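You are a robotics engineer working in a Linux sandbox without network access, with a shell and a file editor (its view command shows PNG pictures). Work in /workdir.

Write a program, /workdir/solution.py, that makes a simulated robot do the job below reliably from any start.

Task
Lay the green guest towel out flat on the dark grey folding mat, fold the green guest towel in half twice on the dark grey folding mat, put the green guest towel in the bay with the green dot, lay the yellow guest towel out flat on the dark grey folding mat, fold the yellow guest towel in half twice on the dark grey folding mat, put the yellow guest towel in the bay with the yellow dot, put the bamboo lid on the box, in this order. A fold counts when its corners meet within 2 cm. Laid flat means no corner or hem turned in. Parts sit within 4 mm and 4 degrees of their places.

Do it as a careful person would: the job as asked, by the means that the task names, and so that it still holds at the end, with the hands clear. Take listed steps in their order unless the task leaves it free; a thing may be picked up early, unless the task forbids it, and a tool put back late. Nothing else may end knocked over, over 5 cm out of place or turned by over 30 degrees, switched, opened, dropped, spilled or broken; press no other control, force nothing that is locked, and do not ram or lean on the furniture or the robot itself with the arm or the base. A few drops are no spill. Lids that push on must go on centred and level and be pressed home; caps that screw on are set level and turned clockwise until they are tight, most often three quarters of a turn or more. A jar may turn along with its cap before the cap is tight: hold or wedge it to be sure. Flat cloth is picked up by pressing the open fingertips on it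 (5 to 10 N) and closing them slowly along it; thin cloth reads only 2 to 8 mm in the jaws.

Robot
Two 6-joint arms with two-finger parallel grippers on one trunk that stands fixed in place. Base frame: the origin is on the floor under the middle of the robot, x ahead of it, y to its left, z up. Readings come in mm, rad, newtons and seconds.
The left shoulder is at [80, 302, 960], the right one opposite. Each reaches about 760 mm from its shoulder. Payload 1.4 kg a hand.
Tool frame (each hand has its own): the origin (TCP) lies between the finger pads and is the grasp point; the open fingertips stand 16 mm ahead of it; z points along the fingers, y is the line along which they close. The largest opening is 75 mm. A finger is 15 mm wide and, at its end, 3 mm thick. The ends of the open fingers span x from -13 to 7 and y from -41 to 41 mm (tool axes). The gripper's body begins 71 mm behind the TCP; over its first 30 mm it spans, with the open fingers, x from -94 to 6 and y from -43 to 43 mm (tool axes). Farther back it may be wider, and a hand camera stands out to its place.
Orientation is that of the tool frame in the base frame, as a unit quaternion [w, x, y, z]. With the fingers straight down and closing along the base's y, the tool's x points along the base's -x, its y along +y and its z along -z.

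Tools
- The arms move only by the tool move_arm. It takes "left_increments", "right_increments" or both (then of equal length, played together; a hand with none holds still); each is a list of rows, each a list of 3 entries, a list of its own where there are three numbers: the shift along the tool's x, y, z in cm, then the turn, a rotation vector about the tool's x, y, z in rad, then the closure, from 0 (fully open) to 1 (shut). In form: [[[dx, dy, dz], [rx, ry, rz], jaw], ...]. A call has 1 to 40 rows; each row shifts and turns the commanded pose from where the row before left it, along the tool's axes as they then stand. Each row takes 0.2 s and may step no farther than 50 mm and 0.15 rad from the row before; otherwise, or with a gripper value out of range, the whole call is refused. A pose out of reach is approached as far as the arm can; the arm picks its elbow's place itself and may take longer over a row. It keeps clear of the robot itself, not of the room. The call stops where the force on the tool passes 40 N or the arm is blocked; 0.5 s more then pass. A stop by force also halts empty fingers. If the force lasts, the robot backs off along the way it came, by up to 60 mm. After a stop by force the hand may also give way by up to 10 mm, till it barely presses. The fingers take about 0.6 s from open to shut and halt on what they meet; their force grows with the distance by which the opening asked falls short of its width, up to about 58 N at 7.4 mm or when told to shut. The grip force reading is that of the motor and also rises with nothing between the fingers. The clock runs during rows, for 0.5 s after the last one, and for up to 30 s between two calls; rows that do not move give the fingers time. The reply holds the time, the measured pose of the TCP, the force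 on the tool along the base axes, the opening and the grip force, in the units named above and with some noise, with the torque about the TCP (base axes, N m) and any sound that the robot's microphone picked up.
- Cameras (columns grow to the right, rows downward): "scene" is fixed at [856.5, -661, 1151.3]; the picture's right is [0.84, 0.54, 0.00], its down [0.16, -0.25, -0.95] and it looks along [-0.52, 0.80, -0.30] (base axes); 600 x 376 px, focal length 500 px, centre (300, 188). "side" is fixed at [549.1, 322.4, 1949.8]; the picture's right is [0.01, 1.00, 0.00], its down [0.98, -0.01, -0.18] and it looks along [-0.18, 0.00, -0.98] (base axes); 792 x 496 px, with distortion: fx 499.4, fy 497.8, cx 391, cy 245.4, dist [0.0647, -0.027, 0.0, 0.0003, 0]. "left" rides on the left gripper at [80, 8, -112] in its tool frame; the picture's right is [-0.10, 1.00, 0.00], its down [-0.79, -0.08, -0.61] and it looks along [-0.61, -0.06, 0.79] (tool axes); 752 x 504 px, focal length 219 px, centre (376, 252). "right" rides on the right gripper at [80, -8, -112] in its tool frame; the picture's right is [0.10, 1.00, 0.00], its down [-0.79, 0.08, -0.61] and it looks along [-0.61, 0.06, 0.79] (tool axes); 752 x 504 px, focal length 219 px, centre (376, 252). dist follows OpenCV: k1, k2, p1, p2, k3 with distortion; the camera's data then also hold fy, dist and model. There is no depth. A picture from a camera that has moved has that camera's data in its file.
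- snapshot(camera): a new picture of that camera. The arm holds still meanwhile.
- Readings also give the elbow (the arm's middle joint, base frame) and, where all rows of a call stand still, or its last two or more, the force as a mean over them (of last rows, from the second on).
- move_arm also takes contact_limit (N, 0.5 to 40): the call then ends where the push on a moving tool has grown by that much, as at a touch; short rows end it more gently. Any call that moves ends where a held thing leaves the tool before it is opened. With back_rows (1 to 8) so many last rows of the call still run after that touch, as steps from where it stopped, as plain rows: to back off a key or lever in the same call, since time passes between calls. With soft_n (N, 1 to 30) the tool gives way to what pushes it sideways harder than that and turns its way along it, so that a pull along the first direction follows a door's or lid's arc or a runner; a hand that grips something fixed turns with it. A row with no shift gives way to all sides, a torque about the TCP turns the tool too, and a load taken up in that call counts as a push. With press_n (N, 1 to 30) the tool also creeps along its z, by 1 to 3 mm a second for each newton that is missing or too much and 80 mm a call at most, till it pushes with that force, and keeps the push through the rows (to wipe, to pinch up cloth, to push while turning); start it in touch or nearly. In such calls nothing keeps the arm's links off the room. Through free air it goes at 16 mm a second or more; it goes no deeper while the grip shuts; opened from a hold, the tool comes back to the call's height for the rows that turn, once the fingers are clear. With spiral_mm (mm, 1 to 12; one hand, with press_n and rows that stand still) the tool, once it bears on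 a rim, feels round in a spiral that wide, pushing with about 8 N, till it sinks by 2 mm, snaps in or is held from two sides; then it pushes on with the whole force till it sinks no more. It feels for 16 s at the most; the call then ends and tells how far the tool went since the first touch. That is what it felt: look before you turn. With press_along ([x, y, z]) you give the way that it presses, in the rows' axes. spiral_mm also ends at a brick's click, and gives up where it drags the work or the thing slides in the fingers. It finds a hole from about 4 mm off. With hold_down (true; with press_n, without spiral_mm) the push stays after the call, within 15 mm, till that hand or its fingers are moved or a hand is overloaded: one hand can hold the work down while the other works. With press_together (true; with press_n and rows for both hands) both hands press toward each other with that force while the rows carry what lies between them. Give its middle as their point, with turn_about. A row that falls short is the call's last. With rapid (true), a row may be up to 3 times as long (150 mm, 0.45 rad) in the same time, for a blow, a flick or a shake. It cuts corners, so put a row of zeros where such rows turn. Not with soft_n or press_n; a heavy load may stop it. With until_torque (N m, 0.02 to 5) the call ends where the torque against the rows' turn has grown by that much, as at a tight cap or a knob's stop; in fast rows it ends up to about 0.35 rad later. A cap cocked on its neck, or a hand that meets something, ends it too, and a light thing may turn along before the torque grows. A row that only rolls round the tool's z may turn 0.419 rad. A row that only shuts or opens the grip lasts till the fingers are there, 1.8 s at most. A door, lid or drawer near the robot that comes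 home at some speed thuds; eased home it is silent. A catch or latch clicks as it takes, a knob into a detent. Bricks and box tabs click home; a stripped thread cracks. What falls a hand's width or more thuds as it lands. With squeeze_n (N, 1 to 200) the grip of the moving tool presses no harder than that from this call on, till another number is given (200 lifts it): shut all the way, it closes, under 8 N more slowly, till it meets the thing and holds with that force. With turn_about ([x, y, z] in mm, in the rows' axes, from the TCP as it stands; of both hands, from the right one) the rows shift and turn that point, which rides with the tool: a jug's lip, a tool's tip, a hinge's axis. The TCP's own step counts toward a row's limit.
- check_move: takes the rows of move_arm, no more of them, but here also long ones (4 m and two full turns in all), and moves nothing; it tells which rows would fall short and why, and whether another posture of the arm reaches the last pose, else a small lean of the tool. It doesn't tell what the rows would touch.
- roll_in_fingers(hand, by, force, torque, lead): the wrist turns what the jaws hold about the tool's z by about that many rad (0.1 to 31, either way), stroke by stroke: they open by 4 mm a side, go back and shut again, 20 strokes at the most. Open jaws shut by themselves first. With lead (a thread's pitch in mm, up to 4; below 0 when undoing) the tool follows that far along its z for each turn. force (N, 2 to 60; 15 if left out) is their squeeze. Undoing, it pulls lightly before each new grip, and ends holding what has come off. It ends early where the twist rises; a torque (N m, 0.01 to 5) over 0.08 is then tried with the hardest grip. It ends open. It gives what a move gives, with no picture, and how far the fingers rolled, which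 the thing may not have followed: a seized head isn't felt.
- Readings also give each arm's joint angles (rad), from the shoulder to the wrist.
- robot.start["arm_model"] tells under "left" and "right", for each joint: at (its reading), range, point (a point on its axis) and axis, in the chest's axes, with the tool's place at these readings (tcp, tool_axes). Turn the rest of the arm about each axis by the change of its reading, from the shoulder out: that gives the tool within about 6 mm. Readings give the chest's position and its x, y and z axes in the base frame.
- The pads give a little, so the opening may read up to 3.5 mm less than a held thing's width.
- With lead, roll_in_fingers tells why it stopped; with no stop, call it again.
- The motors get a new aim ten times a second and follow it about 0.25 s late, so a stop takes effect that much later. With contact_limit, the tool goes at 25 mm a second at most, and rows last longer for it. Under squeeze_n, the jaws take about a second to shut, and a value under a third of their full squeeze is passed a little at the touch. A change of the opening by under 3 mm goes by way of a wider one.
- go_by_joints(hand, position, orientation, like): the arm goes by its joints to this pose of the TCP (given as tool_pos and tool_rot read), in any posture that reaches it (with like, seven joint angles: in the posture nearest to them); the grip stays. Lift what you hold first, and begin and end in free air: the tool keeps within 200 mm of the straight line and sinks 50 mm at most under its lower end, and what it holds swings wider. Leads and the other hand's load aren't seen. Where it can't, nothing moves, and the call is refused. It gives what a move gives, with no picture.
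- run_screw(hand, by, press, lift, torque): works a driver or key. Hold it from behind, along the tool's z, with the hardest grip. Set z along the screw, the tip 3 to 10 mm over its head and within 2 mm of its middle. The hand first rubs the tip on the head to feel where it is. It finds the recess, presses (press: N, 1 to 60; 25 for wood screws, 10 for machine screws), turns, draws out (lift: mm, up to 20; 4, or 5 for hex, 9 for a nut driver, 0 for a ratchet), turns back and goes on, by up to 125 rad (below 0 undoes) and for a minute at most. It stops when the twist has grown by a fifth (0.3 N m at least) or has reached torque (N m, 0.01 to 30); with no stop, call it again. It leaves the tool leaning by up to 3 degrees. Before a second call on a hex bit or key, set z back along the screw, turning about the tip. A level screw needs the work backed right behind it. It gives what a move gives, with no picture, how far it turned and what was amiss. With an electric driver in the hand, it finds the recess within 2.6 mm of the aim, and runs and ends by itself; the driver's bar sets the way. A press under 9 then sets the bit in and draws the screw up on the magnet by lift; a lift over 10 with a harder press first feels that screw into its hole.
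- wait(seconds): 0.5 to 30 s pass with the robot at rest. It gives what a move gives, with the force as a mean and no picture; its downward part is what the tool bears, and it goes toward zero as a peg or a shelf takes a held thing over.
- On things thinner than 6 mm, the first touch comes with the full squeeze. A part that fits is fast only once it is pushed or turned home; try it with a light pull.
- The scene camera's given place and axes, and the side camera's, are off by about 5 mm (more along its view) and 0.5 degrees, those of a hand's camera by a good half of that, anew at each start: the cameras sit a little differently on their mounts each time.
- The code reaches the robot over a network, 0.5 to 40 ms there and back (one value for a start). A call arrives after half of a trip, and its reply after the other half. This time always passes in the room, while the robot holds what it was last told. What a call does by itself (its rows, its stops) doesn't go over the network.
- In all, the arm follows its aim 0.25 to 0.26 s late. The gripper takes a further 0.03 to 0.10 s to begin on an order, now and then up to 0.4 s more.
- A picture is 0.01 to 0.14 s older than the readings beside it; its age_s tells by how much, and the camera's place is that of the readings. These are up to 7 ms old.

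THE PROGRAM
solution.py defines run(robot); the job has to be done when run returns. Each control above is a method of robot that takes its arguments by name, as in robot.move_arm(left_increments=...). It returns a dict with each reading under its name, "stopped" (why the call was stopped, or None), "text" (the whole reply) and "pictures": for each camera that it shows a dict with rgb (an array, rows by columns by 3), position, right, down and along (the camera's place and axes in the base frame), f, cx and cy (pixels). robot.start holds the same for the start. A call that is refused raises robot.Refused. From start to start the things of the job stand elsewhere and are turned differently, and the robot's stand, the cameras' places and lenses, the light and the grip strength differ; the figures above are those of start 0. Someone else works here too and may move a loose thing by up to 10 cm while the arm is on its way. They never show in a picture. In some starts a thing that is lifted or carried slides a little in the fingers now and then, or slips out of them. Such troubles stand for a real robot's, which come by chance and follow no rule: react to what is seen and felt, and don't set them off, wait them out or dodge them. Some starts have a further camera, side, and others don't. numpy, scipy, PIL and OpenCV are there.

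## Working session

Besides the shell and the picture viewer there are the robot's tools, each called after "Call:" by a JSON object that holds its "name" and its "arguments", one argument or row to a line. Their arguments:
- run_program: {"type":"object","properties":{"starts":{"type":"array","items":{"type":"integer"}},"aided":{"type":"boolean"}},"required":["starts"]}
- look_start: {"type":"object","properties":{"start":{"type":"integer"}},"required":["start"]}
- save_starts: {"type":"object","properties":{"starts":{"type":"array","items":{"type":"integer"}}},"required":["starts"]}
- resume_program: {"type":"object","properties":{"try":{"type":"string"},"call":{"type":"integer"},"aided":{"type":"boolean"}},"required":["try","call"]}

Start 0 reads:
time: 0.0
left_tool_pos: [319.6, 331.4, 994.7]
left_tool_rot: [-0.005, 0.003, 1.0, -0.003]
left_wrist_force: [0.6, -0.7, 0.4]
left_ft_torque: [-0.04, 0.01, -0.04]
left_grip_width: 75.0
left_grip_force: 0.1
left_joint angles: [-0.105, 0.138, 0.0, 1.623, 1.393, 1.564, -0.112]
left_elbow: [116.0, 306.1, 1221.9]
right_tool_pos: [315.5, -348.3, 965.3]
right_tool_rot: [-0.002, 0.0, 1.0, -0.006]
right_wrist_force: [0.8, -0.1, 0.1]
right_ft_torque: [-0.06, 0.0, 0.0]
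right_grip_width: 75.0
right_grip_force: 0.0
right_joint angles: [-0.154, 0.122, 0.0, 1.754, 1.267, 1.583, -0.154]
right_elbow: [111.7, -308.0, 1221.9]
chest position: [-0.1, -0.1, 960.1]
chest axes: [[1.0, 0.0002, 0.0], [-0.0002, 1.0, 0.0], [0.0, 0.0, 1.0]]
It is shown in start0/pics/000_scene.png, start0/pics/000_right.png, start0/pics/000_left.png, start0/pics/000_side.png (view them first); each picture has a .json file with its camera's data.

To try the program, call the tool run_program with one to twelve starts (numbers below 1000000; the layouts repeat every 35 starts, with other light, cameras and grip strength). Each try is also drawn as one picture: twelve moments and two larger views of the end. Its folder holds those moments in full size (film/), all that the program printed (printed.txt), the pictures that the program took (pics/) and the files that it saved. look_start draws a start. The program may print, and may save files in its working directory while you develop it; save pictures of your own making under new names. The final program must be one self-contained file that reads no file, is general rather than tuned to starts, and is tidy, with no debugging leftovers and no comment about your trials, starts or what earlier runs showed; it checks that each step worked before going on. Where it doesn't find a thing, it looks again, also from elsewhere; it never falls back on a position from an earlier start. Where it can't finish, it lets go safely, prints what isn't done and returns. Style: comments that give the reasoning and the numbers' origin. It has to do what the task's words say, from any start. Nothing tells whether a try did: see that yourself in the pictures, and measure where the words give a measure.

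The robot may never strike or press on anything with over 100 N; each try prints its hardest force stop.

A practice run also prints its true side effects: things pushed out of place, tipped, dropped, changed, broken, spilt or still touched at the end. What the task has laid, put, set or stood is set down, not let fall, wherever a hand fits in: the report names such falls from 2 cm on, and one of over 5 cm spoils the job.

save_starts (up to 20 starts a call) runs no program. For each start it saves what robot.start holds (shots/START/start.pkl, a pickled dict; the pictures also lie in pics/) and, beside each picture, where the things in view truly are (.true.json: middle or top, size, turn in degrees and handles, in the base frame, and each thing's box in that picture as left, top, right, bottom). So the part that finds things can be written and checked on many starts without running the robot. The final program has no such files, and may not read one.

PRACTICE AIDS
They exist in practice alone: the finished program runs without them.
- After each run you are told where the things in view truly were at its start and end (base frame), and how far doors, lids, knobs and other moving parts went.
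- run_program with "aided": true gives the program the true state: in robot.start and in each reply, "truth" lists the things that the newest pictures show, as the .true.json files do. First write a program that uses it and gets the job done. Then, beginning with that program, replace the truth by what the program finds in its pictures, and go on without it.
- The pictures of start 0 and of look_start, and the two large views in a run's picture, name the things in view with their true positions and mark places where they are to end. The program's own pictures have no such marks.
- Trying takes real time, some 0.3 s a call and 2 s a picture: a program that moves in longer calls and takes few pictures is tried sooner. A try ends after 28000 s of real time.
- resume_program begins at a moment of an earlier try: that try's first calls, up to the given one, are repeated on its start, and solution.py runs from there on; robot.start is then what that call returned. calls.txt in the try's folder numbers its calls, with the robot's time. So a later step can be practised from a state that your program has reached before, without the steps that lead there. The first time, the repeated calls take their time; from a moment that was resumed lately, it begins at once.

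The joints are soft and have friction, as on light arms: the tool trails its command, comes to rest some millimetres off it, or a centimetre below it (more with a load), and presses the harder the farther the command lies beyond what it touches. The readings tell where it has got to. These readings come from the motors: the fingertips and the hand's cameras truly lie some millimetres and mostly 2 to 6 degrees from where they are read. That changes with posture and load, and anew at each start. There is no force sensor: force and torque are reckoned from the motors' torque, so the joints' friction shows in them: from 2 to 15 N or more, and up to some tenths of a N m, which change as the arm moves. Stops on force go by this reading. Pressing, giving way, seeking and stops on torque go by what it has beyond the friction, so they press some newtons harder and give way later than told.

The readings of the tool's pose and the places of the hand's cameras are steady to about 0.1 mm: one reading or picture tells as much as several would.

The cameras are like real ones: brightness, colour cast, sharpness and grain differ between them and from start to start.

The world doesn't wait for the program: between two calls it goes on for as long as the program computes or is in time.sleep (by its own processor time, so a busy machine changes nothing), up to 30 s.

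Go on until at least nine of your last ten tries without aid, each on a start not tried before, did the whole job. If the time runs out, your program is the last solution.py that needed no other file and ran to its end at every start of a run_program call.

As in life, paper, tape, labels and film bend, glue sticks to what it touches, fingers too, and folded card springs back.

```bash
cd /workdir; ls -laR . | head -50; nproc; free -g; python3 -c "import sys, numpy, scipy, cv2, PIL; print(sys.version, numpy.__version__, scipy.__version__, cv2.__version__)"; for f in start0/pics/*.json; do echo $f; cat $f; echo; done
```

```text
.:
total 16
drwxr-xr-x  4 agent agent 4096 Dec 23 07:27 .
drwxr-xr-x 22 root  root  4096 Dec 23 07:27 ..
drwxr-xr-x  2 agent agent 4096 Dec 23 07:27 pics
drwxr-xr-x  3 agent agent 4096 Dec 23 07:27 start0

./pics:
total 8
drwxr-xr-x 2 agent agent 4096 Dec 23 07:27 .
drwxr-xr-x 4 agent agent 4096 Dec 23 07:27 ..

./start0:
total 12
drwxr-xr-x 3 agent agent 4096 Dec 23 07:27 .
drwxr-xr-x 4 agent agent 4096 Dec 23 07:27 ..
drwxr-xr-x 2 agent agent 4096 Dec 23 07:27 pics

./start0/pics:
total 1832
drwxr-xr-x 2 agent agent   4096 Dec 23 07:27 .
drwxr-xr-x 3 agent agent   4096 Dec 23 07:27 ..
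-rw-r--r-- 1 agent agent    197 Jan  1  1970 000_left.json
-rw-r--r-- 1 agent agent 548881 Jan  1  1970 000_left.png
-rw-r--r-- 1 agent agent    196 Jan  1  1970 000_right.json
-rw-r--r-- 1 agent agent 552480 Jan  1  1970 000_right.png
-rw-r--r-- 1 agent agent    195 Jan  1  1970 000_scene.json
-rw-r--r-- 1 agent agent 282243 Jan  1  1970 000_scene.png
-rw-r--r-- 1 agent agent    263 Jan  1  1970 000_side.json
-rw-r--r-- 1 agent agent 462328 Jan  1  1970 000_side.png
2
               total        used        free      shared  buff/cache   available
Mem:               3           0           3           0           0           3
Swap:              0           0           0
3.13.15 (main, Aug  5 2026, 12:25:43) [GCC 15.3.0] 2.3.5 1.16.1 4.12.0
start0/pics/000_left.json
{"position": [240.4, 339.8, 1106.5], "right": [0.1025, 0.9947, -0.0081], "down": [0.7926, -0.0767, 0.6048], "along": [0.601, -0.0685, -0.7963], "f": 219.2, "cx": 376.0, "cy": 252.0, "age_s": 0.038}
start0/pics/000_right.json
{"position": [236.7, -355.3, 1077.4], "right": [-0.0976, 0.9951, -0.0109], "down": [0.789, 0.0839, 0.6086], "along": [0.6066, 0.0508, -0.7933], "f": 219.2, "cx": 376.0, "cy": 252.0, "age_s": 0.02}
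start0/pics/000_scene.json
{"position": [856.5, -661.0, 1151.3], "right": [0.8414, 0.5405, 0.0], "down": [0.1607, -0.2501, -0.9548], "along": [-0.516, 0.8033, -0.2973], "f": 499.8, "cx": 300.0, "cy": 188.0, "age_s": 0.073}
start0/pics/000_side.json
{"position": [549.1, 322.4, 1949.8], "right": [0.0071, 1.0, 0.0], "down": [0.984, -0.007, -0.1782], "along": [-0.1782, 0.0013, -0.984], "f": 499.4, "cx": 391.0, "cy": 245.4, "fy": 497.8, "dist": [0.0647, -0.027, 0.0, 0.0003, 0], "model": "radial", "age_s": 0.055}
```

View /workdir/start0/pics/000_scene.png

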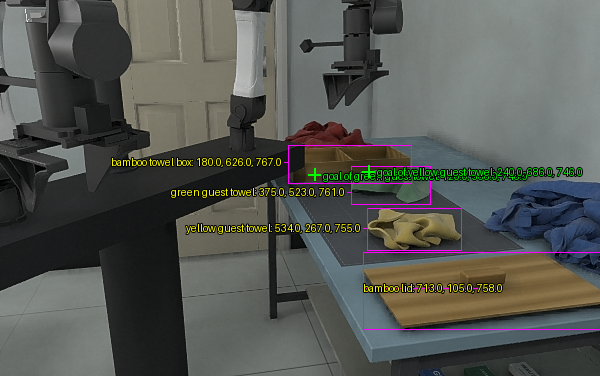

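View /workdir/start0/pics/000_side.png

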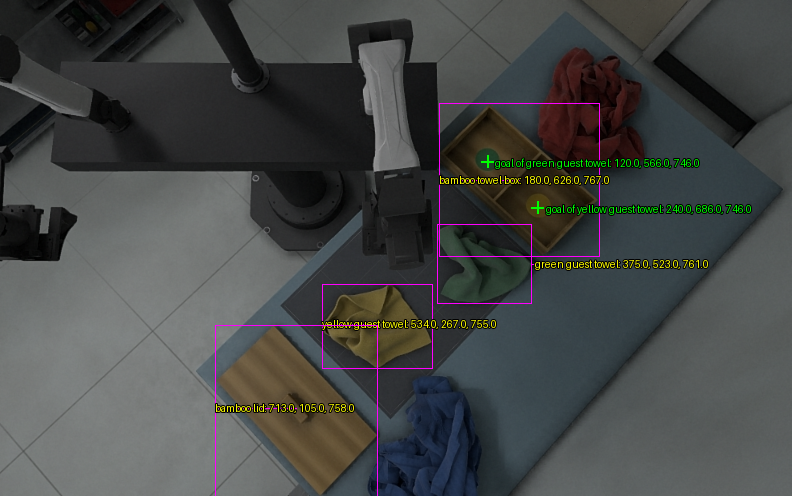

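View /workdir/start0/pics/000_left.png

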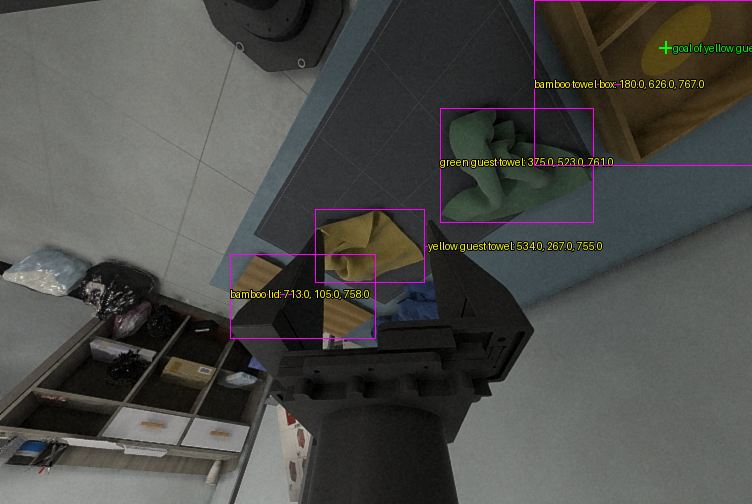

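View /workdir/start0/pics/000_right.png

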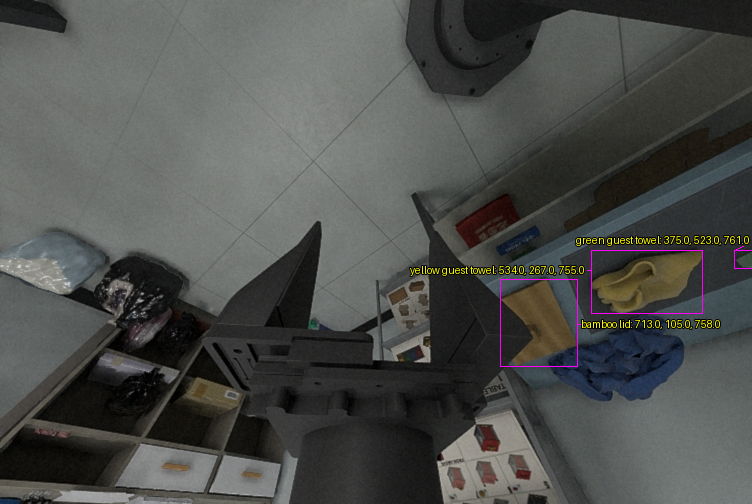

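Call:
{"name": "save_starts", "arguments": {
  "starts": [0,1,2,3,4,5,6,7,8,9,10,11,12,13,14,15,16,17,18,19]
}}

```text
shots/0: start.pkl, pics/000_scene.true.json, pics/000_right.true.json, pics/000_left.true.json, pics/000_side.true.json
shots/1: start.pkl, pics/000_scene.true.json, pics/000_right.true.json, pics/000_left.true.json, pics/000_side.true.json
shots/2: start.pkl, pics/000_scene.true.json, pics/000_right.true.json, pics/000_left.true.json, pics/000_side.true.json
shots/3: start.pkl, pics/000_scene.true.json, pics/000_right.true.json, pics/000_left.true.json, pics/000_side.true.json
shots/4: start.pkl, pics/000_scene.true.json, pics/000_right.true.json, pics/000_left.true.json, pics/000_side.true.json
shots/5: start.pkl, pics/000_scene.true.json, pics/000_right.true.json, pics/000_left.true.json, pics/000_side.true.json
shots/6: start.pkl, pics/000_scene.true.json, pics/000_right.true.json, pics/000_left.true.json, pics/000_side.true.json
shots/7: start.pkl, pics/000_scene.true.json, pics/000_right.true.json, pics/000_left.true.json, pics/000_side.true.json
shots/8: start.pkl, pics/000_scene.true.json, pics/000_right.true.json, pics/000_left.true.json, pics/000_side.true.json
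shots/9: start.pkl, pics/000_scene.true.json, pics/000_right.true.json, pics/000_left.true.json, pics/000_side.true.json
shots/10: start.pkl, pics/000_scene.true.json, pics/000_right.true.json, pics/000_left.true.json, pics/000_side.true.json
shots/11: start.pkl, pics/000_scene.true.json, pics/000_right.true.json, pics/000_left.true.json, pics/000_side.true.json
shots/12: start.pkl, pics/000_scene.true.json, pics/000_right.true.json, pics/000_left.true.json, pics/000_side.true.json
shots/13: start.pkl, pics/000_scene.true.json, pics/000_right.true.json, pics/000_left.true.json, pics/000_side.true.json
shots/14: start.pkl, pics/000_scene.true.json, pics/000_right.true.json, pics/000_left.true.json, pics/000_side.true.json
shots/15: start.pkl, pics/000_scene.true.json, pics/000_right.true.json, pics/000_left.true.json, pics/000_side.true.json
shots/16: start.pkl, pics/000_scene.true.json, pics/000_right.true.json, pics/000_left.true.json, pics/000_side.true.json
shots/17: start.pkl, pics/000_scene.true.json, pics/000_right.true.json, pics/000_left.true.json, pics/000_side.true.json
shots/18: start.pkl, pics/000_scene.true.json, pics/000_right.true.json, pics/000_left.true.json, pics/000_side.true.json
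shots/19: start.pkl, pics/000_scene.true.json, pics/000_right.true.json, pics/000_left.true.json, pics/000_side.true.json
```

```bash
cd /workdir; ls shots/0 shots/0/pics; for f in shots/0/pics/*.true.json; do echo $f; cat $f; echo; done; python3 -c "
import pickle
d=pickle.load(open('shots/0/start.pkl','rb'))
for k,v in d.items():
    if k=='pictures':
        for c,p in v.items(): print(c,{a:(b if a!='rgb' else b.shape) for a,b in p.items()})
    else: print(k,repr(v))
"
```

```text
shots/0:
pics
start.pkl

shots/0/pics:
000_left.json
000_left.png
000_left.true.json
000_right.json
000_right.png
000_right.true.json
000_scene.json
000_scene.png
000_scene.true.json
000_side.json
000_side.png
000_side.true.json
shots/0/pics/000_left.true.json
{"time_s": 0.0, "things": [{"name": "green guest towel", "centre": [375.0, 523.0, 761.0], "corners": [[456.0, 441.0, 743.0], [428.0, 631.0, 758.0], [365.0, 634.0, 759.0], [304.0, 438.0, 751.0]], "top_z": 799.0, "own_corners": [[326.0, 551.0, 743.0], [320.0, 466.0, 743.0], [456.0, 441.0, 743.0], [389.0, 648.0, 783.0]], "lies_open": 0.4, "box": [440, 108, 593, 222]}, {"name": "dark grey folding mat", "top": [431.0, 368.0, 740.0], "size": [510.0, 370.0], "yaw": -45.0}, {"name": "bay with the green dot", "top": [120.0, 566.0, 746.0], "size": [160.0, 160.0], "yaw": -45.0}, {"name": "yellow guest towel", "centre": [534.0, 267.0, 755.0], "corners": [[625.0, 289.0, 749.0], [570.0, 417.0, 743.0], [437.0, 325.0, 747.0], [524.0, 166.0, 756.0]], "top_z": 787.0, "own_corners": [[568.0, 303.0, 743.0], [533.0, 194.0, 743.0], [506.0, 294.0, 773.0], [570.0, 417.0, 743.0]], "lies_open": 0.46, "box": [315, 209, 424, 282]}, {"name": "bay with the yellow dot", "top": [240.0, 686.0, 746.0], "size": [160.0, 160.0], "yaw": -45.0}, {"name": "bamboo lid", "centre":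 [713.0, 105.0, 758.0], "size": [176.0, 346.0, 35.0], "yaw": -46.0, "tilt": 0, "foot_top_z": [740.0, 775.0], "box": [230, 254, 375, 338]}, {"name": "bamboo towel box", "centre": [180.0, 626.0, 767.0], "size": [176.0, 346.0, 55.0], "yaw": -45.0, "tilt": 0, "foot_top_z": [740.0, 795.0], "box": [534, 0, 752, 165]}]}
shots/0/pics/000_right.true.json
{"time_s": 0.0, "things": [{"name": "green guest towel", "centre": [375.0, 523.0, 761.0], "corners": [[456.0, 441.0, 743.0], [428.0, 631.0, 758.0], [365.0, 634.0, 759.0], [304.0, 438.0, 751.0]], "top_z": 799.0, "own_corners": [[326.0, 551.0, 743.0], [320.0, 466.0, 743.0], [456.0, 441.0, 743.0], [389.0, 648.0, 783.0]], "lies_open": 0.4, "box": [734, 250, 752, 268]}, {"name": "dark grey folding mat", "top": [431.0, 368.0, 740.0], "size": [510.0, 370.0], "yaw": -45.0}, {"name": "bay with the green dot", "top": [120.0, 566.0, 746.0], "size": [160.0, 160.0], "yaw": -45.0}, {"name": "yellow guest towel", "centre": [534.0, 267.0, 755.0], "corners": [[625.0, 289.0, 749.0], [570.0, 417.0, 743.0], [437.0, 325.0, 747.0], [524.0, 166.0, 756.0]], "top_z": 787.0, "own_corners": [[568.0, 303.0, 743.0], [533.0, 194.0, 743.0], [506.0, 294.0, 773.0], [570.0, 417.0, 743.0]], "lies_open": 0.46, "box": [591, 250, 702, 313]}, {"name": "bay with the yellow dot", "top": [240.0, 686.0, 746.0], "size": [160.0, 160.0], "yaw": -45.0}, {"name": "bamboo lid", "centre": [713.0, 105.0, 758.0], "size": [176.0, 346.0, 35.0], "yaw": -46.0, "tilt": 0, "foot_top_z": [740.0, 775.0], "box": [500, 279, 577, 366]}, {"name": "bamboo towel box", "centre": [180.0, 626.0, 767.0], "size": [176.0, 346.0, 55.0], "yaw": -45.0, "tilt": 0, "foot_top_z": [740.0, 795.0]}]}
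shots/0/pics/000_scene.true.json
{"time_s": 0.0, "things": [{"name": "green guest towel", "centre": [375.0, 523.0, 761.0], "corners": [[456.0, 441.0, 743.0], [428.0, 631.0, 758.0], [365.0, 634.0, 759.0], [304.0, 438.0, 751.0]], "top_z": 799.0, "own_corners": [[326.0, 551.0, 743.0], [320.0, 466.0, 743.0], [456.0, 441.0, 743.0], [389.0, 648.0, 783.0]], "lies_open": 0.4, "box": [351, 166, 430, 204]}, {"name": "dark grey folding mat", "top": [431.0, 368.0, 740.0], "size": [510.0, 370.0], "yaw": -45.0}, {"name": "bay with the green dot", "top": [120.0, 566.0, 746.0], "size": [160.0, 160.0], "yaw": -45.0}, {"name": "yellow guest towel", "centre": [534.0, 267.0, 755.0], "corners": [[625.0, 289.0, 749.0], [570.0, 417.0, 743.0], [437.0, 325.0, 747.0], [524.0, 166.0, 756.0]], "top_z": 787.0, "own_corners": [[568.0, 303.0, 743.0], [533.0, 194.0, 743.0], [506.0, 294.0, 773.0], [570.0, 417.0, 743.0]], "lies_open": 0.46, "box": [367, 208, 461, 250]}, {"name": "bay with the yellow dot", "top": [240.0, 686.0, 746.0], "size": [160.0, 160.0], "yaw": -45.0}, {"name": "bamboo lid", "centre": [713.0, 105.0, 758.0], "size": [176.0, 346.0, 35.0], "yaw": -46.0, "tilt": 0, "foot_top_z": [740.0, 775.0], "box": [363, 252, 600, 329]}, {"name": "bamboo towel box", "centre": [180.0, 626.0, 767.0], "size": [176.0, 346.0, 55.0], "yaw": -45.0, "tilt": 0, "foot_top_z": [740.0, 795.0], "box": [288, 145, 411, 183]}]}
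shots/0/pics/000_side.true.json
{"time_s": 0.0, "things": [{"name": "green guest towel", "centre": [375.0, 523.0, 761.0], "corners": [[456.0, 441.0, 743.0], [428.0, 631.0, 758.0], [365.0, 634.0, 759.0], [304.0, 438.0, 751.0]], "top_z": 799.0, "own_corners": [[326.0, 551.0, 743.0], [320.0, 466.0, 743.0], [456.0, 441.0, 743.0], [389.0, 648.0, 783.0]], "lies_open": 0.4, "box": [437, 224, 531, 303]}, {"name": "dark grey folding mat", "top": [431.0, 368.0, 740.0], "size": [510.0, 370.0], "yaw": -45.0}, {"name": "bay with the green dot", "top": [120.0, 566.0, 746.0], "size": [160.0, 160.0], "yaw": -45.0}, {"name": "yellow guest towel", "centre": [534.0, 267.0, 755.0], "corners": [[625.0, 289.0, 749.0], [570.0, 417.0, 743.0], [437.0, 325.0, 747.0], [524.0, 166.0, 756.0]], "top_z": 787.0, "own_corners": [[568.0, 303.0, 743.0], [533.0, 194.0, 743.0], [506.0, 294.0, 773.0], [570.0, 417.0, 743.0]], "lies_open": 0.46, "box": [322, 284, 432, 368]}, {"name": "bay with the yellow dot", "top": [240.0, 686.0, 746.0], "size": [160.0, 160.0], "yaw": -45.0}, {"name": "bamboo lid", "centre": [713.0, 105.0, 758.0], "size": [176.0, 346.0, 35.0], "yaw": -46.0, "tilt": 0, "foot_top_z": [740.0, 775.0], "box": [215, 325, 377, 497]}, {"name": "bamboo towel box", "centre": [180.0, 626.0, 767.0], "size": [176.0, 346.0, 55.0], "yaw": -45.0, "tilt": 0, "foot_top_z": [740.0, 795.0], "box": [439, 103, 599, 256]}]}
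stopped None
text 'time: 0.0\nleft_tool_pos: [319.6, 331.4, 994.7]\nleft_tool_rot: [-0.005, 0.003, 1.0, -0.003]\nleft_wrist_force: [0.6, -0.7, 0.4]\nleft_ft_torque: [-0.04, 0.01, -0.04]\nleft_grip_width: 75.0\nleft_grip_force: 0.1\nleft_joint angles: [-0.105, 0.138, 0.0, 1.623, 1.393, 1.564, -0.112]\nleft_elbow: [116.0, 306.1, 1221.9]\nright_tool_pos: [315.5, -348.3, 965.3]\nright_tool_rot: [-0.002, 0.0, 1.0, -0.006]\nright_wrist_force: [0.8, -0.1, 0.1]\nright_ft_torque: [-0.06, 0.0, 0.0]\nright_grip_width: 75.0\nright_grip_force: 0.0\nright_joint angles: [-0.154, 0.122, 0.0, 1.754, 1.267, 1.583, -0.154]\nright_elbow: [111.7, -308.0, 1221.9]\nchest position: [-0.1, -0.1, 960.1]\nchest axes: [[1.0, 0.0002, 0.0], [-0.0002, 1.0, 0.0], [0.0, 0.0, 1.0]]'
time 0.0
left_tool_pos [319.6, 331.4, 994.7]
left_tool_rot [-0.005, 0.003, 1.0, -0.003]
left_wrist_force [0.6, -0.7, 0.4]
left_ft_torque [-0.04, 0.01, -0.04]
left_grip_width 75.0
left_grip_force 0.1
left_joint angles [-0.105, 0.138, 0.0, 1.623, 1.393, 1.564, -0.112]
left_elbow [116.0, 306.1, 1221.9]
right_tool_pos [315.5, -348.3, 965.3]
right_tool_rot [-0.002, 0.0, 1.0, -0.006]
right_wrist_force [0.8, -0.1, 0.1]
right_ft_torque [-0.06, 0.0, 0.0]
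right_grip_width 75.0
right_grip_force 0.0
right_joint angles [-0.154, 0.122, 0.0, 1.754, 1.267, 1.583, -0.154]
right_elbow [111.7, -308.0, 1221.9]
chest position [-0.1, -0.1, 960.1]
chest axes [[1.0, 0.0002, 0.0], [-0.0002, 1.0, 0.0], [0.0, 0.0, 1.0]]
scene {'position': array([ 856.5, -661. , 1151.3]), 'right': array([0.8414, 0.5405, 0.    ]), 'down': array([ 0.1607, -0.2501, -0.9548]), 'along': array([-0.516 ,  0.8033, -0.2973]), 'f': 499.8, 'cx': 300.0, 'cy': 188.0, 'age_s': 0.073, 'rgb': (376, 600, 3)}
right {'position': array([ 236.7, -355.3, 1077.4]), 'right': array([-0.0976,  0.9951, -0.0109]), 'down': array([0.789 , 0.0839, 0.6086]), 'along': array([ 0.6066,  0.0508, -0.7933]), 'f': 219.2, 'cx': 376.0, 'cy': 252.0, 'age_s': 0.02, 'rgb': (504, 752, 3)}
left {'position': array([ 240.4,  339.8, 1106.5]), 'right': array([ 0.1025,  0.9947, -0.0081]), 'down': array([ 0.7926, -0.0767,  0.6048]), 'along': array([ 0.601 , -0.0685, -0.7963]), 'f': 219.2, 'cx': 376.0, 'cy': 252.0, 'age_s': 0.038, 'rgb': (504, 752, 3)}
side {'position': array([ 549.1,  322.4, 1949.8]), 'right': array([0.0071, 1.    , 0.    ]), 'down': array([ 0.984 , -0.007 , -0.1782]), 'along': array([-0.1782,  0.0013, -0.984 ]), 'f': 499.4, 'cx': 391.0, 'cy': 245.4, 'fy': 497.8, 'dist': array([ 0.0647, -0.027 ,  0.    ,  0.0003,  0.    ]), 'model': 'radial', 'age_s': 0.055, 'rgb': (496, 792, 3)}
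arm_model {'left': {'at': [-0.10472, 0.13736, 0.0, 1.62246, 1.39312, 1.56416, -0.11083], 'range': [[-2.58309, 3.01942], [-1.53589, 2.05949], [0.0, 0.0], [0.03491, 3.05433], [-1.53589, 1.53589], [0.03491, 3.10669], [-2.05949, 2.05949]], 'point': [[60.0, 300.0, -40.9], [79.9, 302.1, 0.0], [79.9, 302.1, 0.0], [115.8, 305.8, 261.5], [366.4, 332.2, 274.4], [404.8, 336.3, 200.0], [365.2, 331.9, 165.1]], 'axis': [[0.0, 0.0, -1.0], [-0.1046, 0.9945, 0.0], [0.0, 0.0, 0.0], [-0.1046, 0.9945, 0.0], [-0.1046, 0.9945, 0.0], [0.9945, 0.1046, -0.0113], [0.0105, 0.0078, 0.9999]], 'slides': [False, False, False, False, False, False, False], 'tcp': [319.8, 331.1, 34.6], 'tool_axes': [[-0.9999, 0.0061, 0.0105], [0.006, 1.0, -0.0078], [-0.0105, -0.0078, -0.9999]]}, 'right': {'at': [-0.15394, 0.12182, 0.0, 1.75475, 1.26676, 1.58284, -0.15307], 'range': [[-2.58309, 3.01942], [-1.53589, 2.05949], [0.0, 0.0], [0.03491, 3.05433], [-1.53589, 1.53589], [0.03491, 3.10669], [-2.05949, 2.05949]], 'point': [[60.0, -300.0, -40.9], [79.8, -303.0, 0.0], [79.8, -303.0, 0.0], [111.5, -308.0, 262.0], [360.2, -346.5, 245.5], [399.1, -352.6, 171.4], [359.9, -346.9, 136.2]], 'axis': [[0.0, 0.0, 1.0], [0.1533, 0.9882, 0.0], [0.0, 0.0, 0.0], [0.1533, 0.9882, 0.0], [0.1533, 0.9882, 0.0], [-0.9882, 0.1533, 0.0018], [-0.0036, -0.0116, -0.9999]], 'slides': [False, False, False, False, False, False, False], 'tcp': [315.5, -348.4, 5.3], 'tool_axes': [[-1.0, 0.0008, 0.0036], [0.0007, 0.9999, -0.0116], [-0.0036, -0.0116, -0.9999]]}}
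```

Call:
{"name": "save_starts", "arguments": {
  "starts": [20,21,22,23,24,25,26,27,28,29,30,31,32,33,34]
}}

```text
shots/20: start.pkl, pics/000_scene.true.json, pics/000_right.true.json, pics/000_left.true.json, pics/000_side.true.json
shots/21: start.pkl, pics/000_scene.true.json, pics/000_right.true.json, pics/000_left.true.json, pics/000_side.true.json
shots/22: start.pkl, pics/000_scene.true.json, pics/000_right.true.json, pics/000_left.true.json, pics/000_side.true.json
shots/23: start.pkl, pics/000_scene.true.json, pics/000_right.true.json, pics/000_left.true.json, pics/000_side.true.json
shots/24: start.pkl, pics/000_scene.true.json, pics/000_right.true.json, pics/000_left.true.json, pics/000_side.true.json
shots/25: start.pkl, pics/000_scene.true.json, pics/000_right.true.json, pics/000_left.true.json, pics/000_side.true.json
shots/26: start.pkl, pics/000_scene.true.json, pics/000_right.true.json, pics/000_left.true.json, pics/000_side.true.json
shots/27: start.pkl, pics/000_scene.true.json, pics/000_right.true.json, pics/000_left.true.json, pics/000_side.true.json
shots/28: start.pkl, pics/000_scene.true.json, pics/000_right.true.json, pics/000_left.true.json, pics/000_side.true.json
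shots/29: start.pkl, pics/000_scene.true.json, pics/000_right.true.json, pics/000_left.true.json, pics/000_side.true.json
shots/30: start.pkl, pics/000_scene.true.json, pics/000_right.true.json, pics/000_left.true.json, pics/000_side.true.json
shots/31: start.pkl, pics/000_scene.true.json, pics/000_right.true.json, pics/000_left.true.json, pics/000_side.true.json
shots/32: start.pkl, pics/000_scene.true.json, pics/000_right.true.json, pics/000_left.true.json, pics/000_side.true.json
shots/33: start.pkl, pics/000_scene.true.json, pics/000_right.true.json, pics/000_left.true.json, pics/000_side.true.json
shots/34: start.pkl, pics/000_scene.true.json, pics/000_right.true.json, pics/000_left.true.json, pics/000_side.true.json
```

```bash
cd /workdir; cat > summ.py <<'E'
import json,glob,pickle,numpy as np
for s in range(35):
    d=pickle.load(open(f'shots/{s}/start.pkl','rb'))
    T={}
    for f in glob.glob(f'shots/{s}/pics/*.true.json'):
        for t in json.load(open(f))['things']: T[t['name']]=t
    print(s, list(d['pictures']), 'L',d['left_tool_pos'],'R',d['right_tool_pos'], d['chest position'])
    for n,t in T.items():
        print('    ',n,t.get('centre',t.get('top')),t.get('size'),t.get('yaw'),t.get('lies_open'),t.get('top_z'), t.get('foot_top_z'))
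E
python3 summ.py | cut -c1-150 | head -150
```

```text
0 ['scene', 'right', 'left', 'side'] L [319.6, 331.4, 994.7] R [315.5, -348.3, 965.3] [-0.1, -0.1, 960.1]
     green guest towel [375.0, 523.0, 761.0] None None 0.4 799.0 None
     dark grey folding mat [431.0, 368.0, 740.0] [510.0, 370.0] -45.0 None None None
     bay with the green dot [120.0, 566.0, 746.0] [160.0, 160.0] -45.0 None None None
     yellow guest towel [534.0, 267.0, 755.0] None None 0.46 787.0 None
     bay with the yellow dot [240.0, 686.0, 746.0] [160.0, 160.0] -45.0 None None None
     bamboo lid [713.0, 105.0, 758.0] [176.0, 346.0, 35.0] -46.0 None None [740.0, 775.0]
     bamboo towel box [180.0, 626.0, 767.0] [176.0, 346.0, 55.0] -45.0 None None [740.0, 795.0]
1 ['scene', 'right', 'left', 'side'] L [307.4, 128.0, 1001.1] R [307.6, -129.4, 967.3] [0.1, 0.2, 960.1]
     green guest towel [550.0, 56.0, 757.0] None None 0.43 794.0 None
     dark grey folding mat [465.0, -95.0, 740.0] [510.0, 370.0] -90.0 None None None
     bay with the green dot [385.0, 265.0, 746.0] [160.0, 160.0] -90.0 None None None
     yellow guest towel [478.0, -231.0, 755.0] None None 0.43 788.0 None
     bay with the yellow dot [555.0, 265.0, 746.0] [160.0, 160.0] -90.0 None None None
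     bamboo lid [443.0, -422.0, 758.0] [176.0, 346.0, 35.0] -89.0 None None [740.0, 775.0]
     bamboo towel box [470.0, 265.0, 767.0] [176.0, 346.0, 55.0] -90.0 None None [740.0, 795.0]
2 ['scene', 'right', 'left', 'side'] L [300.2, 148.5, 967.7] R [322.3, -86.8, 967.2] [0.1, -0.1, 960.0]
     green guest towel [463.0, 152.0, 756.0] None None 0.44 792.0 None
     dark grey folding mat [415.0, 5.0, 740.0] [510.0, 370.0] -90.0 None None None
     bay with the green dot [335.0, 365.0, 746.0] [160.0, 160.0] -90.0 None None None
     yellow guest towel [385.0, -138.0, 754.0] None None 0.49 787.0 None
     bay with the yellow dot [505.0, 365.0, 746.0] [160.0, 160.0] -90.0 None None None
     bamboo lid [404.0, -323.0, 758.0] [176.0, 346.0, 35.0] -85.0 None None [740.0, 775.0]
     bamboo towel box [420.0, 365.0, 767.0] [176.0, 346.0, 55.0] -90.0 None None [740.0, 795.0]
3 ['scene', 'right', 'left', 'side'] L [262.9, 71.6, 1020.1] R [246.0, -475.1, 1021.7] [-0.0, 0.2, 959.9]
     green guest towel [510.0, 51.0, 758.0] None None 0.42 794.0 None
     dark grey folding mat [465.0, -95.0, 740.0] [510.0, 370.0] -90.0 None None None
     bay with the green dot [385.0, 265.0, 746.0] [160.0, 160.0] -90.0 None None None
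     yellow guest towel [393.0, -231.0, 753.0] None None 0.56 787.0 None
     bay with the yellow dot [555.0, 265.0, 746.0] [160.0, 160.0] -90.0 None None None
     bamboo lid [474.0, -419.0, 758.0] [176.0, 346.0, 35.0] -95.0 None None [740.0, 775.0]
     bamboo towel box [470.0, 265.0, 767.0] [176.0, 346.0, 55.0] -90.0 None None [740.0, 795.0]
4 ['scene', 'right', 'left', 'side'] L [264.7, 60.0, 968.1] R [302.3, -139.9, 967.3] [0.0, 0.1, 959.9]
     green guest towel [502.0, 49.0, 758.0] None None 0.43 794.0 None
     dark grey folding mat [465.0, -95.0, 740.0] [510.0, 370.0] -90.0 None None None
     bay with the green dot [385.0, 265.0, 746.0] [160.0, 160.0] -90.0 None None None
     yellow guest towel [462.0, -227.0, 755.0] None None 0.47 786.0 None
     bay with the yellow dot [555.0, 265.0, 746.0] [160.0, 160.0] -90.0 None None None
     bamboo lid [440.0, -446.0, 758.0] [176.0, 346.0, 35.0] -90.0 None None [740.0, 775.0]
     bamboo towel box [470.0, 265.0, 767.0] [176.0, 346.0, 55.0] -90.0 None None [740.0, 795.0]
5 ['scene', 'right', 'left', 'side'] L [306.1, 131.2, 967.6] R [262.8, -457.1, 999.9] [-0.2, -0.1, 960.0]
     green guest towel [414.0, 118.0, 758.0] None None 0.41 795.0 None
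     dark grey folding mat [415.0, -45.0, 740.0] [510.0, 370.0] -90.0 None None None
     bay with the green dot [335.0, 315.0, 746.0] [160.0, 160.0] -90.0 None None None
     yellow guest towel [397.0, -193.0, 754.0] None None 0.47 789.0 None
     bay with the yellow dot [505.0, 315.0, 746.0] [160.0, 160.0] -90.0 None None None
     bamboo lid [421.0, -426.0, 758.0] [176.0, 346.0, 35.0] -91.0 None None [740.0, 775.0]
     bamboo towel box [420.0, 315.0, 767.0] [176.0, 346.0, 55.0] -90.0 None None [740.0, 795.0]
6 ['scene', 'right', 'left', 'side'] L [260.1, 79.9, 1023.5] R [302.7, -138.8, 988.0] [-0.1, -0.0, 960.0]
     green guest towel [438.0, 87.0, 765.0] None None 0.27 815.0 None
     dark grey folding mat [415.0, -95.0, 740.0] [510.0, 370.0] -90.0 None None None
     bay with the green dot [335.0, 265.0, 746.0] [160.0, 160.0] -90.0 None None None
     yellow guest towel [376.0, -215.0, 756.0] None None 0.41 796.0 None
     bay with the yellow dot [505.0, 265.0, 746.0] [160.0, 160.0] -90.0 None None None
     bamboo lid [397.0, -463.0, 758.0] [176.0, 346.0, 35.0] -95.0 None None [740.0, 775.0]
     bamboo towel box [420.0, 265.0, 767.0] [176.0, 346.0, 55.0] -90.0 None None [740.0, 795.0]
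7 ['scene', 'right', 'left', 'side'] L [294.1, 158.2, 1023.2] R [280.6, -435.4, 965.0] [-0.0, 0.0, 960.1]
     green guest towel [491.0, 180.0, 768.0] None None 0.23 829.0 None
     dark grey folding mat [465.0, 5.0, 740.0] [510.0, 370.0] -90.0 None None None
     bay with the green dot [385.0, 365.0, 746.0] [160.0, 160.0] -90.0 None None None
     yellow guest towel [474.0, -142.0, 754.0] None None 0.48 785.0 None
     bay with the yellow dot [555.0, 365.0, 746.0] [160.0, 160.0] -90.0 None None None
     bamboo lid [461.0, -340.0, 758.0] [176.0, 346.0, 35.0] -97.0 None None [740.0, 775.0]
     bamboo towel box [470.0, 365.0, 767.0] [176.0, 346.0, 55.0] -90.0 None None [740.0, 795.0]
8 ['scene', 'right', 'left', 'side'] L [300.8, 145.8, 967.6] R [302.1, -142.1, 967.4] [-0.0, 0.2, 960.0]
     green guest towel [409.0, 117.0, 757.0] None None 0.41 793.0 None
     dark grey folding mat [415.0, -45.0, 740.0] [510.0, 370.0] -90.0 None None None
     bay with the green dot [335.0, 315.0, 746.0] [160.0, 160.0] -90.0 None None None
     yellow guest towel [390.0, -196.0, 757.0] None None 0.41 791.0 None
     bay with the yellow dot [505.0, 315.0, 746.0] [160.0, 160.0] -90.0 None None None
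     bamboo lid [431.0, -405.0, 758.0] [176.0, 346.0, 35.0] -90.0 None None [740.0, 775.0]
     bamboo towel box [420.0, 315.0, 767.0] [176.0, 346.0, 55.0] -90.0 None None [740.0, 795.0]
9 ['scene', 'right', 'left', 'side'] L [271.4, 31.4, 967.9] R [289.1, -166.9, 993.3] [-0.1, -0.0, 960.0]
     green guest towel [454.0, 20.0, 757.0] None None 0.43 792.0 None
     dark grey folding mat [415.0, -145.0, 740.0] [510.0, 370.0] -90.0 None None None
     bay with the green dot [335.0, 215.0, 746.0] [160.0, 160.0] -90.0 None None None
     yellow guest towel [390.0, -273.0, 754.0] None None 0.49 785.0 None
     bay with the yellow dot [505.0, 215.0, 746.0] [160.0, 160.0] -90.0 None None None
     bamboo lid [412.0, -467.0, 758.0] [176.0, 346.0, 35.0] -92.0 None None [740.0, 775.0]
     bamboo towel box [420.0, 215.0, 767.0] [176.0, 346.0, 55.0] -90.0 None None [740.0, 795.0]
10 ['scene', 'right', 'left', 'side'] L [320.4, 97.2, 967.2] R [344.4, -192.1, 967.1] [0.0, -0.1, 959.9]
     green guest towel [397.0, 45.0, 761.0] None None 0.35 796.0 None
     dark grey folding mat [365.0, -95.0, 740.0] [510.0, 370.0] -90.0 None None None
     bay with the green dot [285.0, 265.0, 746.0] [160.0, 160.0] -90.0 None None None
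     yellow guest towel [362.0, -239.0, 755.0] None None 0.47 786.0 None
     bay with the yellow dot [455.0, 265.0, 746.0] [160.0, 160.0] -90.0 None None None
     bamboo lid [351.0, -421.0, 758.0] [176.0, 346.0, 35.0] -81.0 None None [740.0, 775.0]
     bamboo towel box [370.0, 265.0, 767.0] [176.0, 346.0, 55.0] -90.0 None None [740.0, 795.0]
     blue t-shirt [677.0, -328.0, 780.0] None None 0.15 854.0 None
11 ['scene', 'right', 'left', 'side'] L [269.7, 45.8, 967.8] R [315.8, -237.1, 967.6] [-0.0, 0.1, 960.1]
     green guest towel [378.0, 5.0, 757.0] None None 0.44 792.0 None
     dark grey folding mat [365.0, -145.0, 740.0] [510.0, 370.0] -90.0 None None None
     bay with the green dot [285.0, 215.0, 746.0] [160.0, 160.0] -90.0 None None None
     yellow guest towel [383.0, -280.0, 755.0] None None 0.47 786.0 None
     bay with the yellow dot [455.0, 215.0, 746.0] [160.0, 160.0] -90.0 None None None
     bamboo lid [365.0, -499.0, 758.0] [176.0, 346.0, 35.0] -94.0 None None [740.0, 775.0]
     bamboo towel box [370.0, 215.0, 767.0] [176.0, 346.0, 55.0] -90.0 None None [740.0, 795.0]
     blue t-shirt [677.0, -378.0, 780.0] None None 0.15 854.0 None
12 ['scene', 'right', 'left', 'side'] L [294.2, 158.4, 1018.3] R [316.0, -108.8, 990.8] [0.1, 0.1, 960.1]
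     green guest towel [467.0, 138.0, 758.0] None None 0.44 792.0 None
     dark grey folding mat [465.0, -45.0, 740.0] [510.0, 370.0] -90.0 None None None
     bay with the green dot [385.0, 315.0, 746.0] [160.0, 160.0] -90.0 None None None
     yellow guest towel [396.0, -152.0, 754.0] None None 0.53 788.0 None
     bay with the yellow dot [555.0, 315.0, 746.0] [160.0, 160.0] -90.0 None None None
     bamboo lid [467.0, -388.0, 758.0] [176.0, 346.0, 35.0] -90.0 None None [740.0, 775.0]
     bamboo towel box [470.0, 315.0, 767.0] [176.0, 346.0, 55.0] -90.0 None None [740.0, 795.0]
13 ['scene', 'right', 'left', 'side'] L [329.6, 218.7, 988.0] R [279.7, -435.8, 965.9] [0.0, 0.2, 960.0]
     green guest towel [478.0, 158.0, 757.0] None None 0.43 793.0 None
     dark grey folding mat [465.0, 5.0, 740.0] [510.0, 370.0] -90.0 None None None
     bay with the green dot [385.0, 365.0, 746.0] [160.0, 160.0] -90.0 None None None
     yellow guest towel [425.0, -130.0, 756.0] None None 0.46 793.0 None
     bay with the yellow dot [555.0, 365.0, 746.0] [160.0, 160.0] -90.0 None None None
     bamboo lid [450.0, -359.0, 758.0] [176.0, 346.0, 35.0] -86.0 None None [740.0, 775.0]
     bamboo towel box [470.0, 365.0, 767.0] [176.0, 346.0, 55.0] -90.0 None None [740.0, 795.0]
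14 ['scene', 'right', 'left', 'side'] L [338.6, 204.9, 967.6] R [284.5, -432.1, 966.1] [-0.0, -0.2, 960.1]
     green guest towel [398.0, 163.0, 765.0] None None 0.26 816.0 None
     dark grey folding mat [365.0, 5.0, 740.0] [510.0, 370.0] -90.0 None None None
     bay with the green dot [285.0, 365.0, 746.0] [160.0, 160.0] -90.0 None None None
     yellow guest towel [389.0, -128.0, 754.0] None None 0.49 786.0 None
     bay with the yellow dot [455.0, 365.0, 746.0] [160.0, 160.0] -90.0 None None None
     bamboo lid [370.0, -383.0, 758.0] [176.0, 346.0, 35.0] -91.0 None None [740.0, 775.0]
     bamboo towel box [370.0, 365.0, 767.0] [176.0, 346.0, 55.0] -90.0 None None [740.0, 795.0]
15 ['scene', 'right', 'left', 'side'] L [312.4, 120.4, 994.7] R [309.1, -124.9, 995.3] [-0.2, 0.1, 959.9]
     green guest towel [417.0, 90.0, 757.0] None None 0.44 793.0 None
     dark grey folding mat [365.0, -45.0, 740.0] [510.0, 370.0] -90.0 None None None
     bay with the green dot [285.0, 315.0, 746.0] [160.0, 160.0] -90.0 None None None
     yellow guest towel [327.0, -171.0, 755.0] None None 0.44 793.0 None
     bay with the yellow dot [455.0, 315.0, 746.0] [160.0, 160.0] -90.0 None None None
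     bamboo lid [379.0, -382.0, 758.0] [176.0, 346.0, 35.0] -89.0 None None [740.0, 775.0]
     bamboo towel box [370.0, 315.0, 767.0] [176.0, 346.0, 55.0] -90.0 None None [740.0, 795.0]
16 ['scene', 'right', 'left', 'side'] L [266.7, 54.0, 968.0] R [316.6, -235.7, 967.8] [0.1, 0.0, 960.0]
     green guest towel [482.0, -7.0, 758.0] None None 0.41 794.0 None
     dark grey folding mat [465.0, -145.0, 740.0] [510.0, 370.0] -90.0 None None None
     bay with the green dot [385.0, 215.0, 746.0] [160.0, 160.0] -90.0 None None None
     yellow guest towel [455.0, -296.0, 755.0] None None 0.43 792.0 None
     bay with the yellow dot [555.0, 215.0, 746.0] [160.0, 160.0] -90.0 None None None
     bamboo lid [454.0, -482.0, 758.0] [176.0, 346.0, 35.0] -93.0 None None [740.0, 775.0]
     bamboo towel box [470.0, 215.0, 767.0] [176.0, 346.0, 55.0] -90.0 None None [740.0, 795.0]
17 ['scene', 'right', 'left', 'side'] L [302.5, 138.2, 967.8] R [265.1, -456.3, 1003.2] [-0.0, -0.0, 960.1]
     green guest towel [416.0, 131.0, 757.0] None None 0.42 794.0 None
     dark grey folding mat [415.0, -45.0, 740.0] [510.0, 370.0] -90.0 None None None
     bay with the green dot [335.0, 315.0, 746.0] [160.0, 160.0] -90.0 None None None
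     yellow guest towel [394.0, -178.0, 756.0] None None 0.43 787.0 None
     bay with the yellow dot [505.0, 315.0, 746.0] [160.0, 160.0] -90.0 None None None
     bamboo lid [436.0, -383.0, 758.0] [176.0, 346.0, 35.0] -88.0 None None [740.0, 775.0]
     bamboo towel box [420.0, 315.0, 767.0] [176.0, 346.0, 55.0] -90.0 None None [740.0, 795.0]
18 ['scene', 'right', 'left', 'side'] L [315.4, 107.2, 967.9] R [335.9, -206.4, 967.0] [-0.1, -0.1, 960.0]
     green guest towel [508.0, 39.0, 758.0] None None 0.42 794.0 None
     dark grey folding mat [465.0, -95.0, 740.0] [510.0, 370.0] -90.0 None None None
     bay with the green dot [385.0, 265.0, 746.0] [160.0, 160.0] -90.0 None None None
```

```bash
cd /workdir; mkdir -p view; cat > mont.py <<'E'
import sys,cv2,numpy as np
def mont(files,out,cols,w,labels=None):
    ims=[]
    for i,f in enumerate(files):
        im=cv2.imread(f) if isinstance(f,str) else f
        if im is None: im=np.zeros((100,160,3),np.uint8)
        h=int(im.shape[0]*w/im.shape[1]); im=cv2.resize(im,(w,h),interpolation=cv2.INTER_AREA)
        cv2.putText(im,str(labels[i]) if labels else (f if isinstance(f,str) else '')[-28:],(3,14),0,0.45,(0,255,255),1)
        ims.append(im)
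    H=max(i.shape[0] for i in ims)
    rows=(len(ims)+cols-1)//cols
    M=np.zeros((rows*H,cols*w,3),np.uint8)
    for k,im in enumerate(ims):
        M[k//cols*H:k//cols*H+im.shape[0],k%cols*w:k%cols*w+w]=im
    cv2.imwrite(out,M)
if __name__=='__main__':
    mont(sys.argv[4:],sys.argv[1],int(sys.argv[2]),int(sys.argv[3]))
E
python3 mont.py view/a.png 4 490 $(for i in $(seq 0 15); do echo shots/$i/pics/000_side.png; done)
```

```text
(no output)
```

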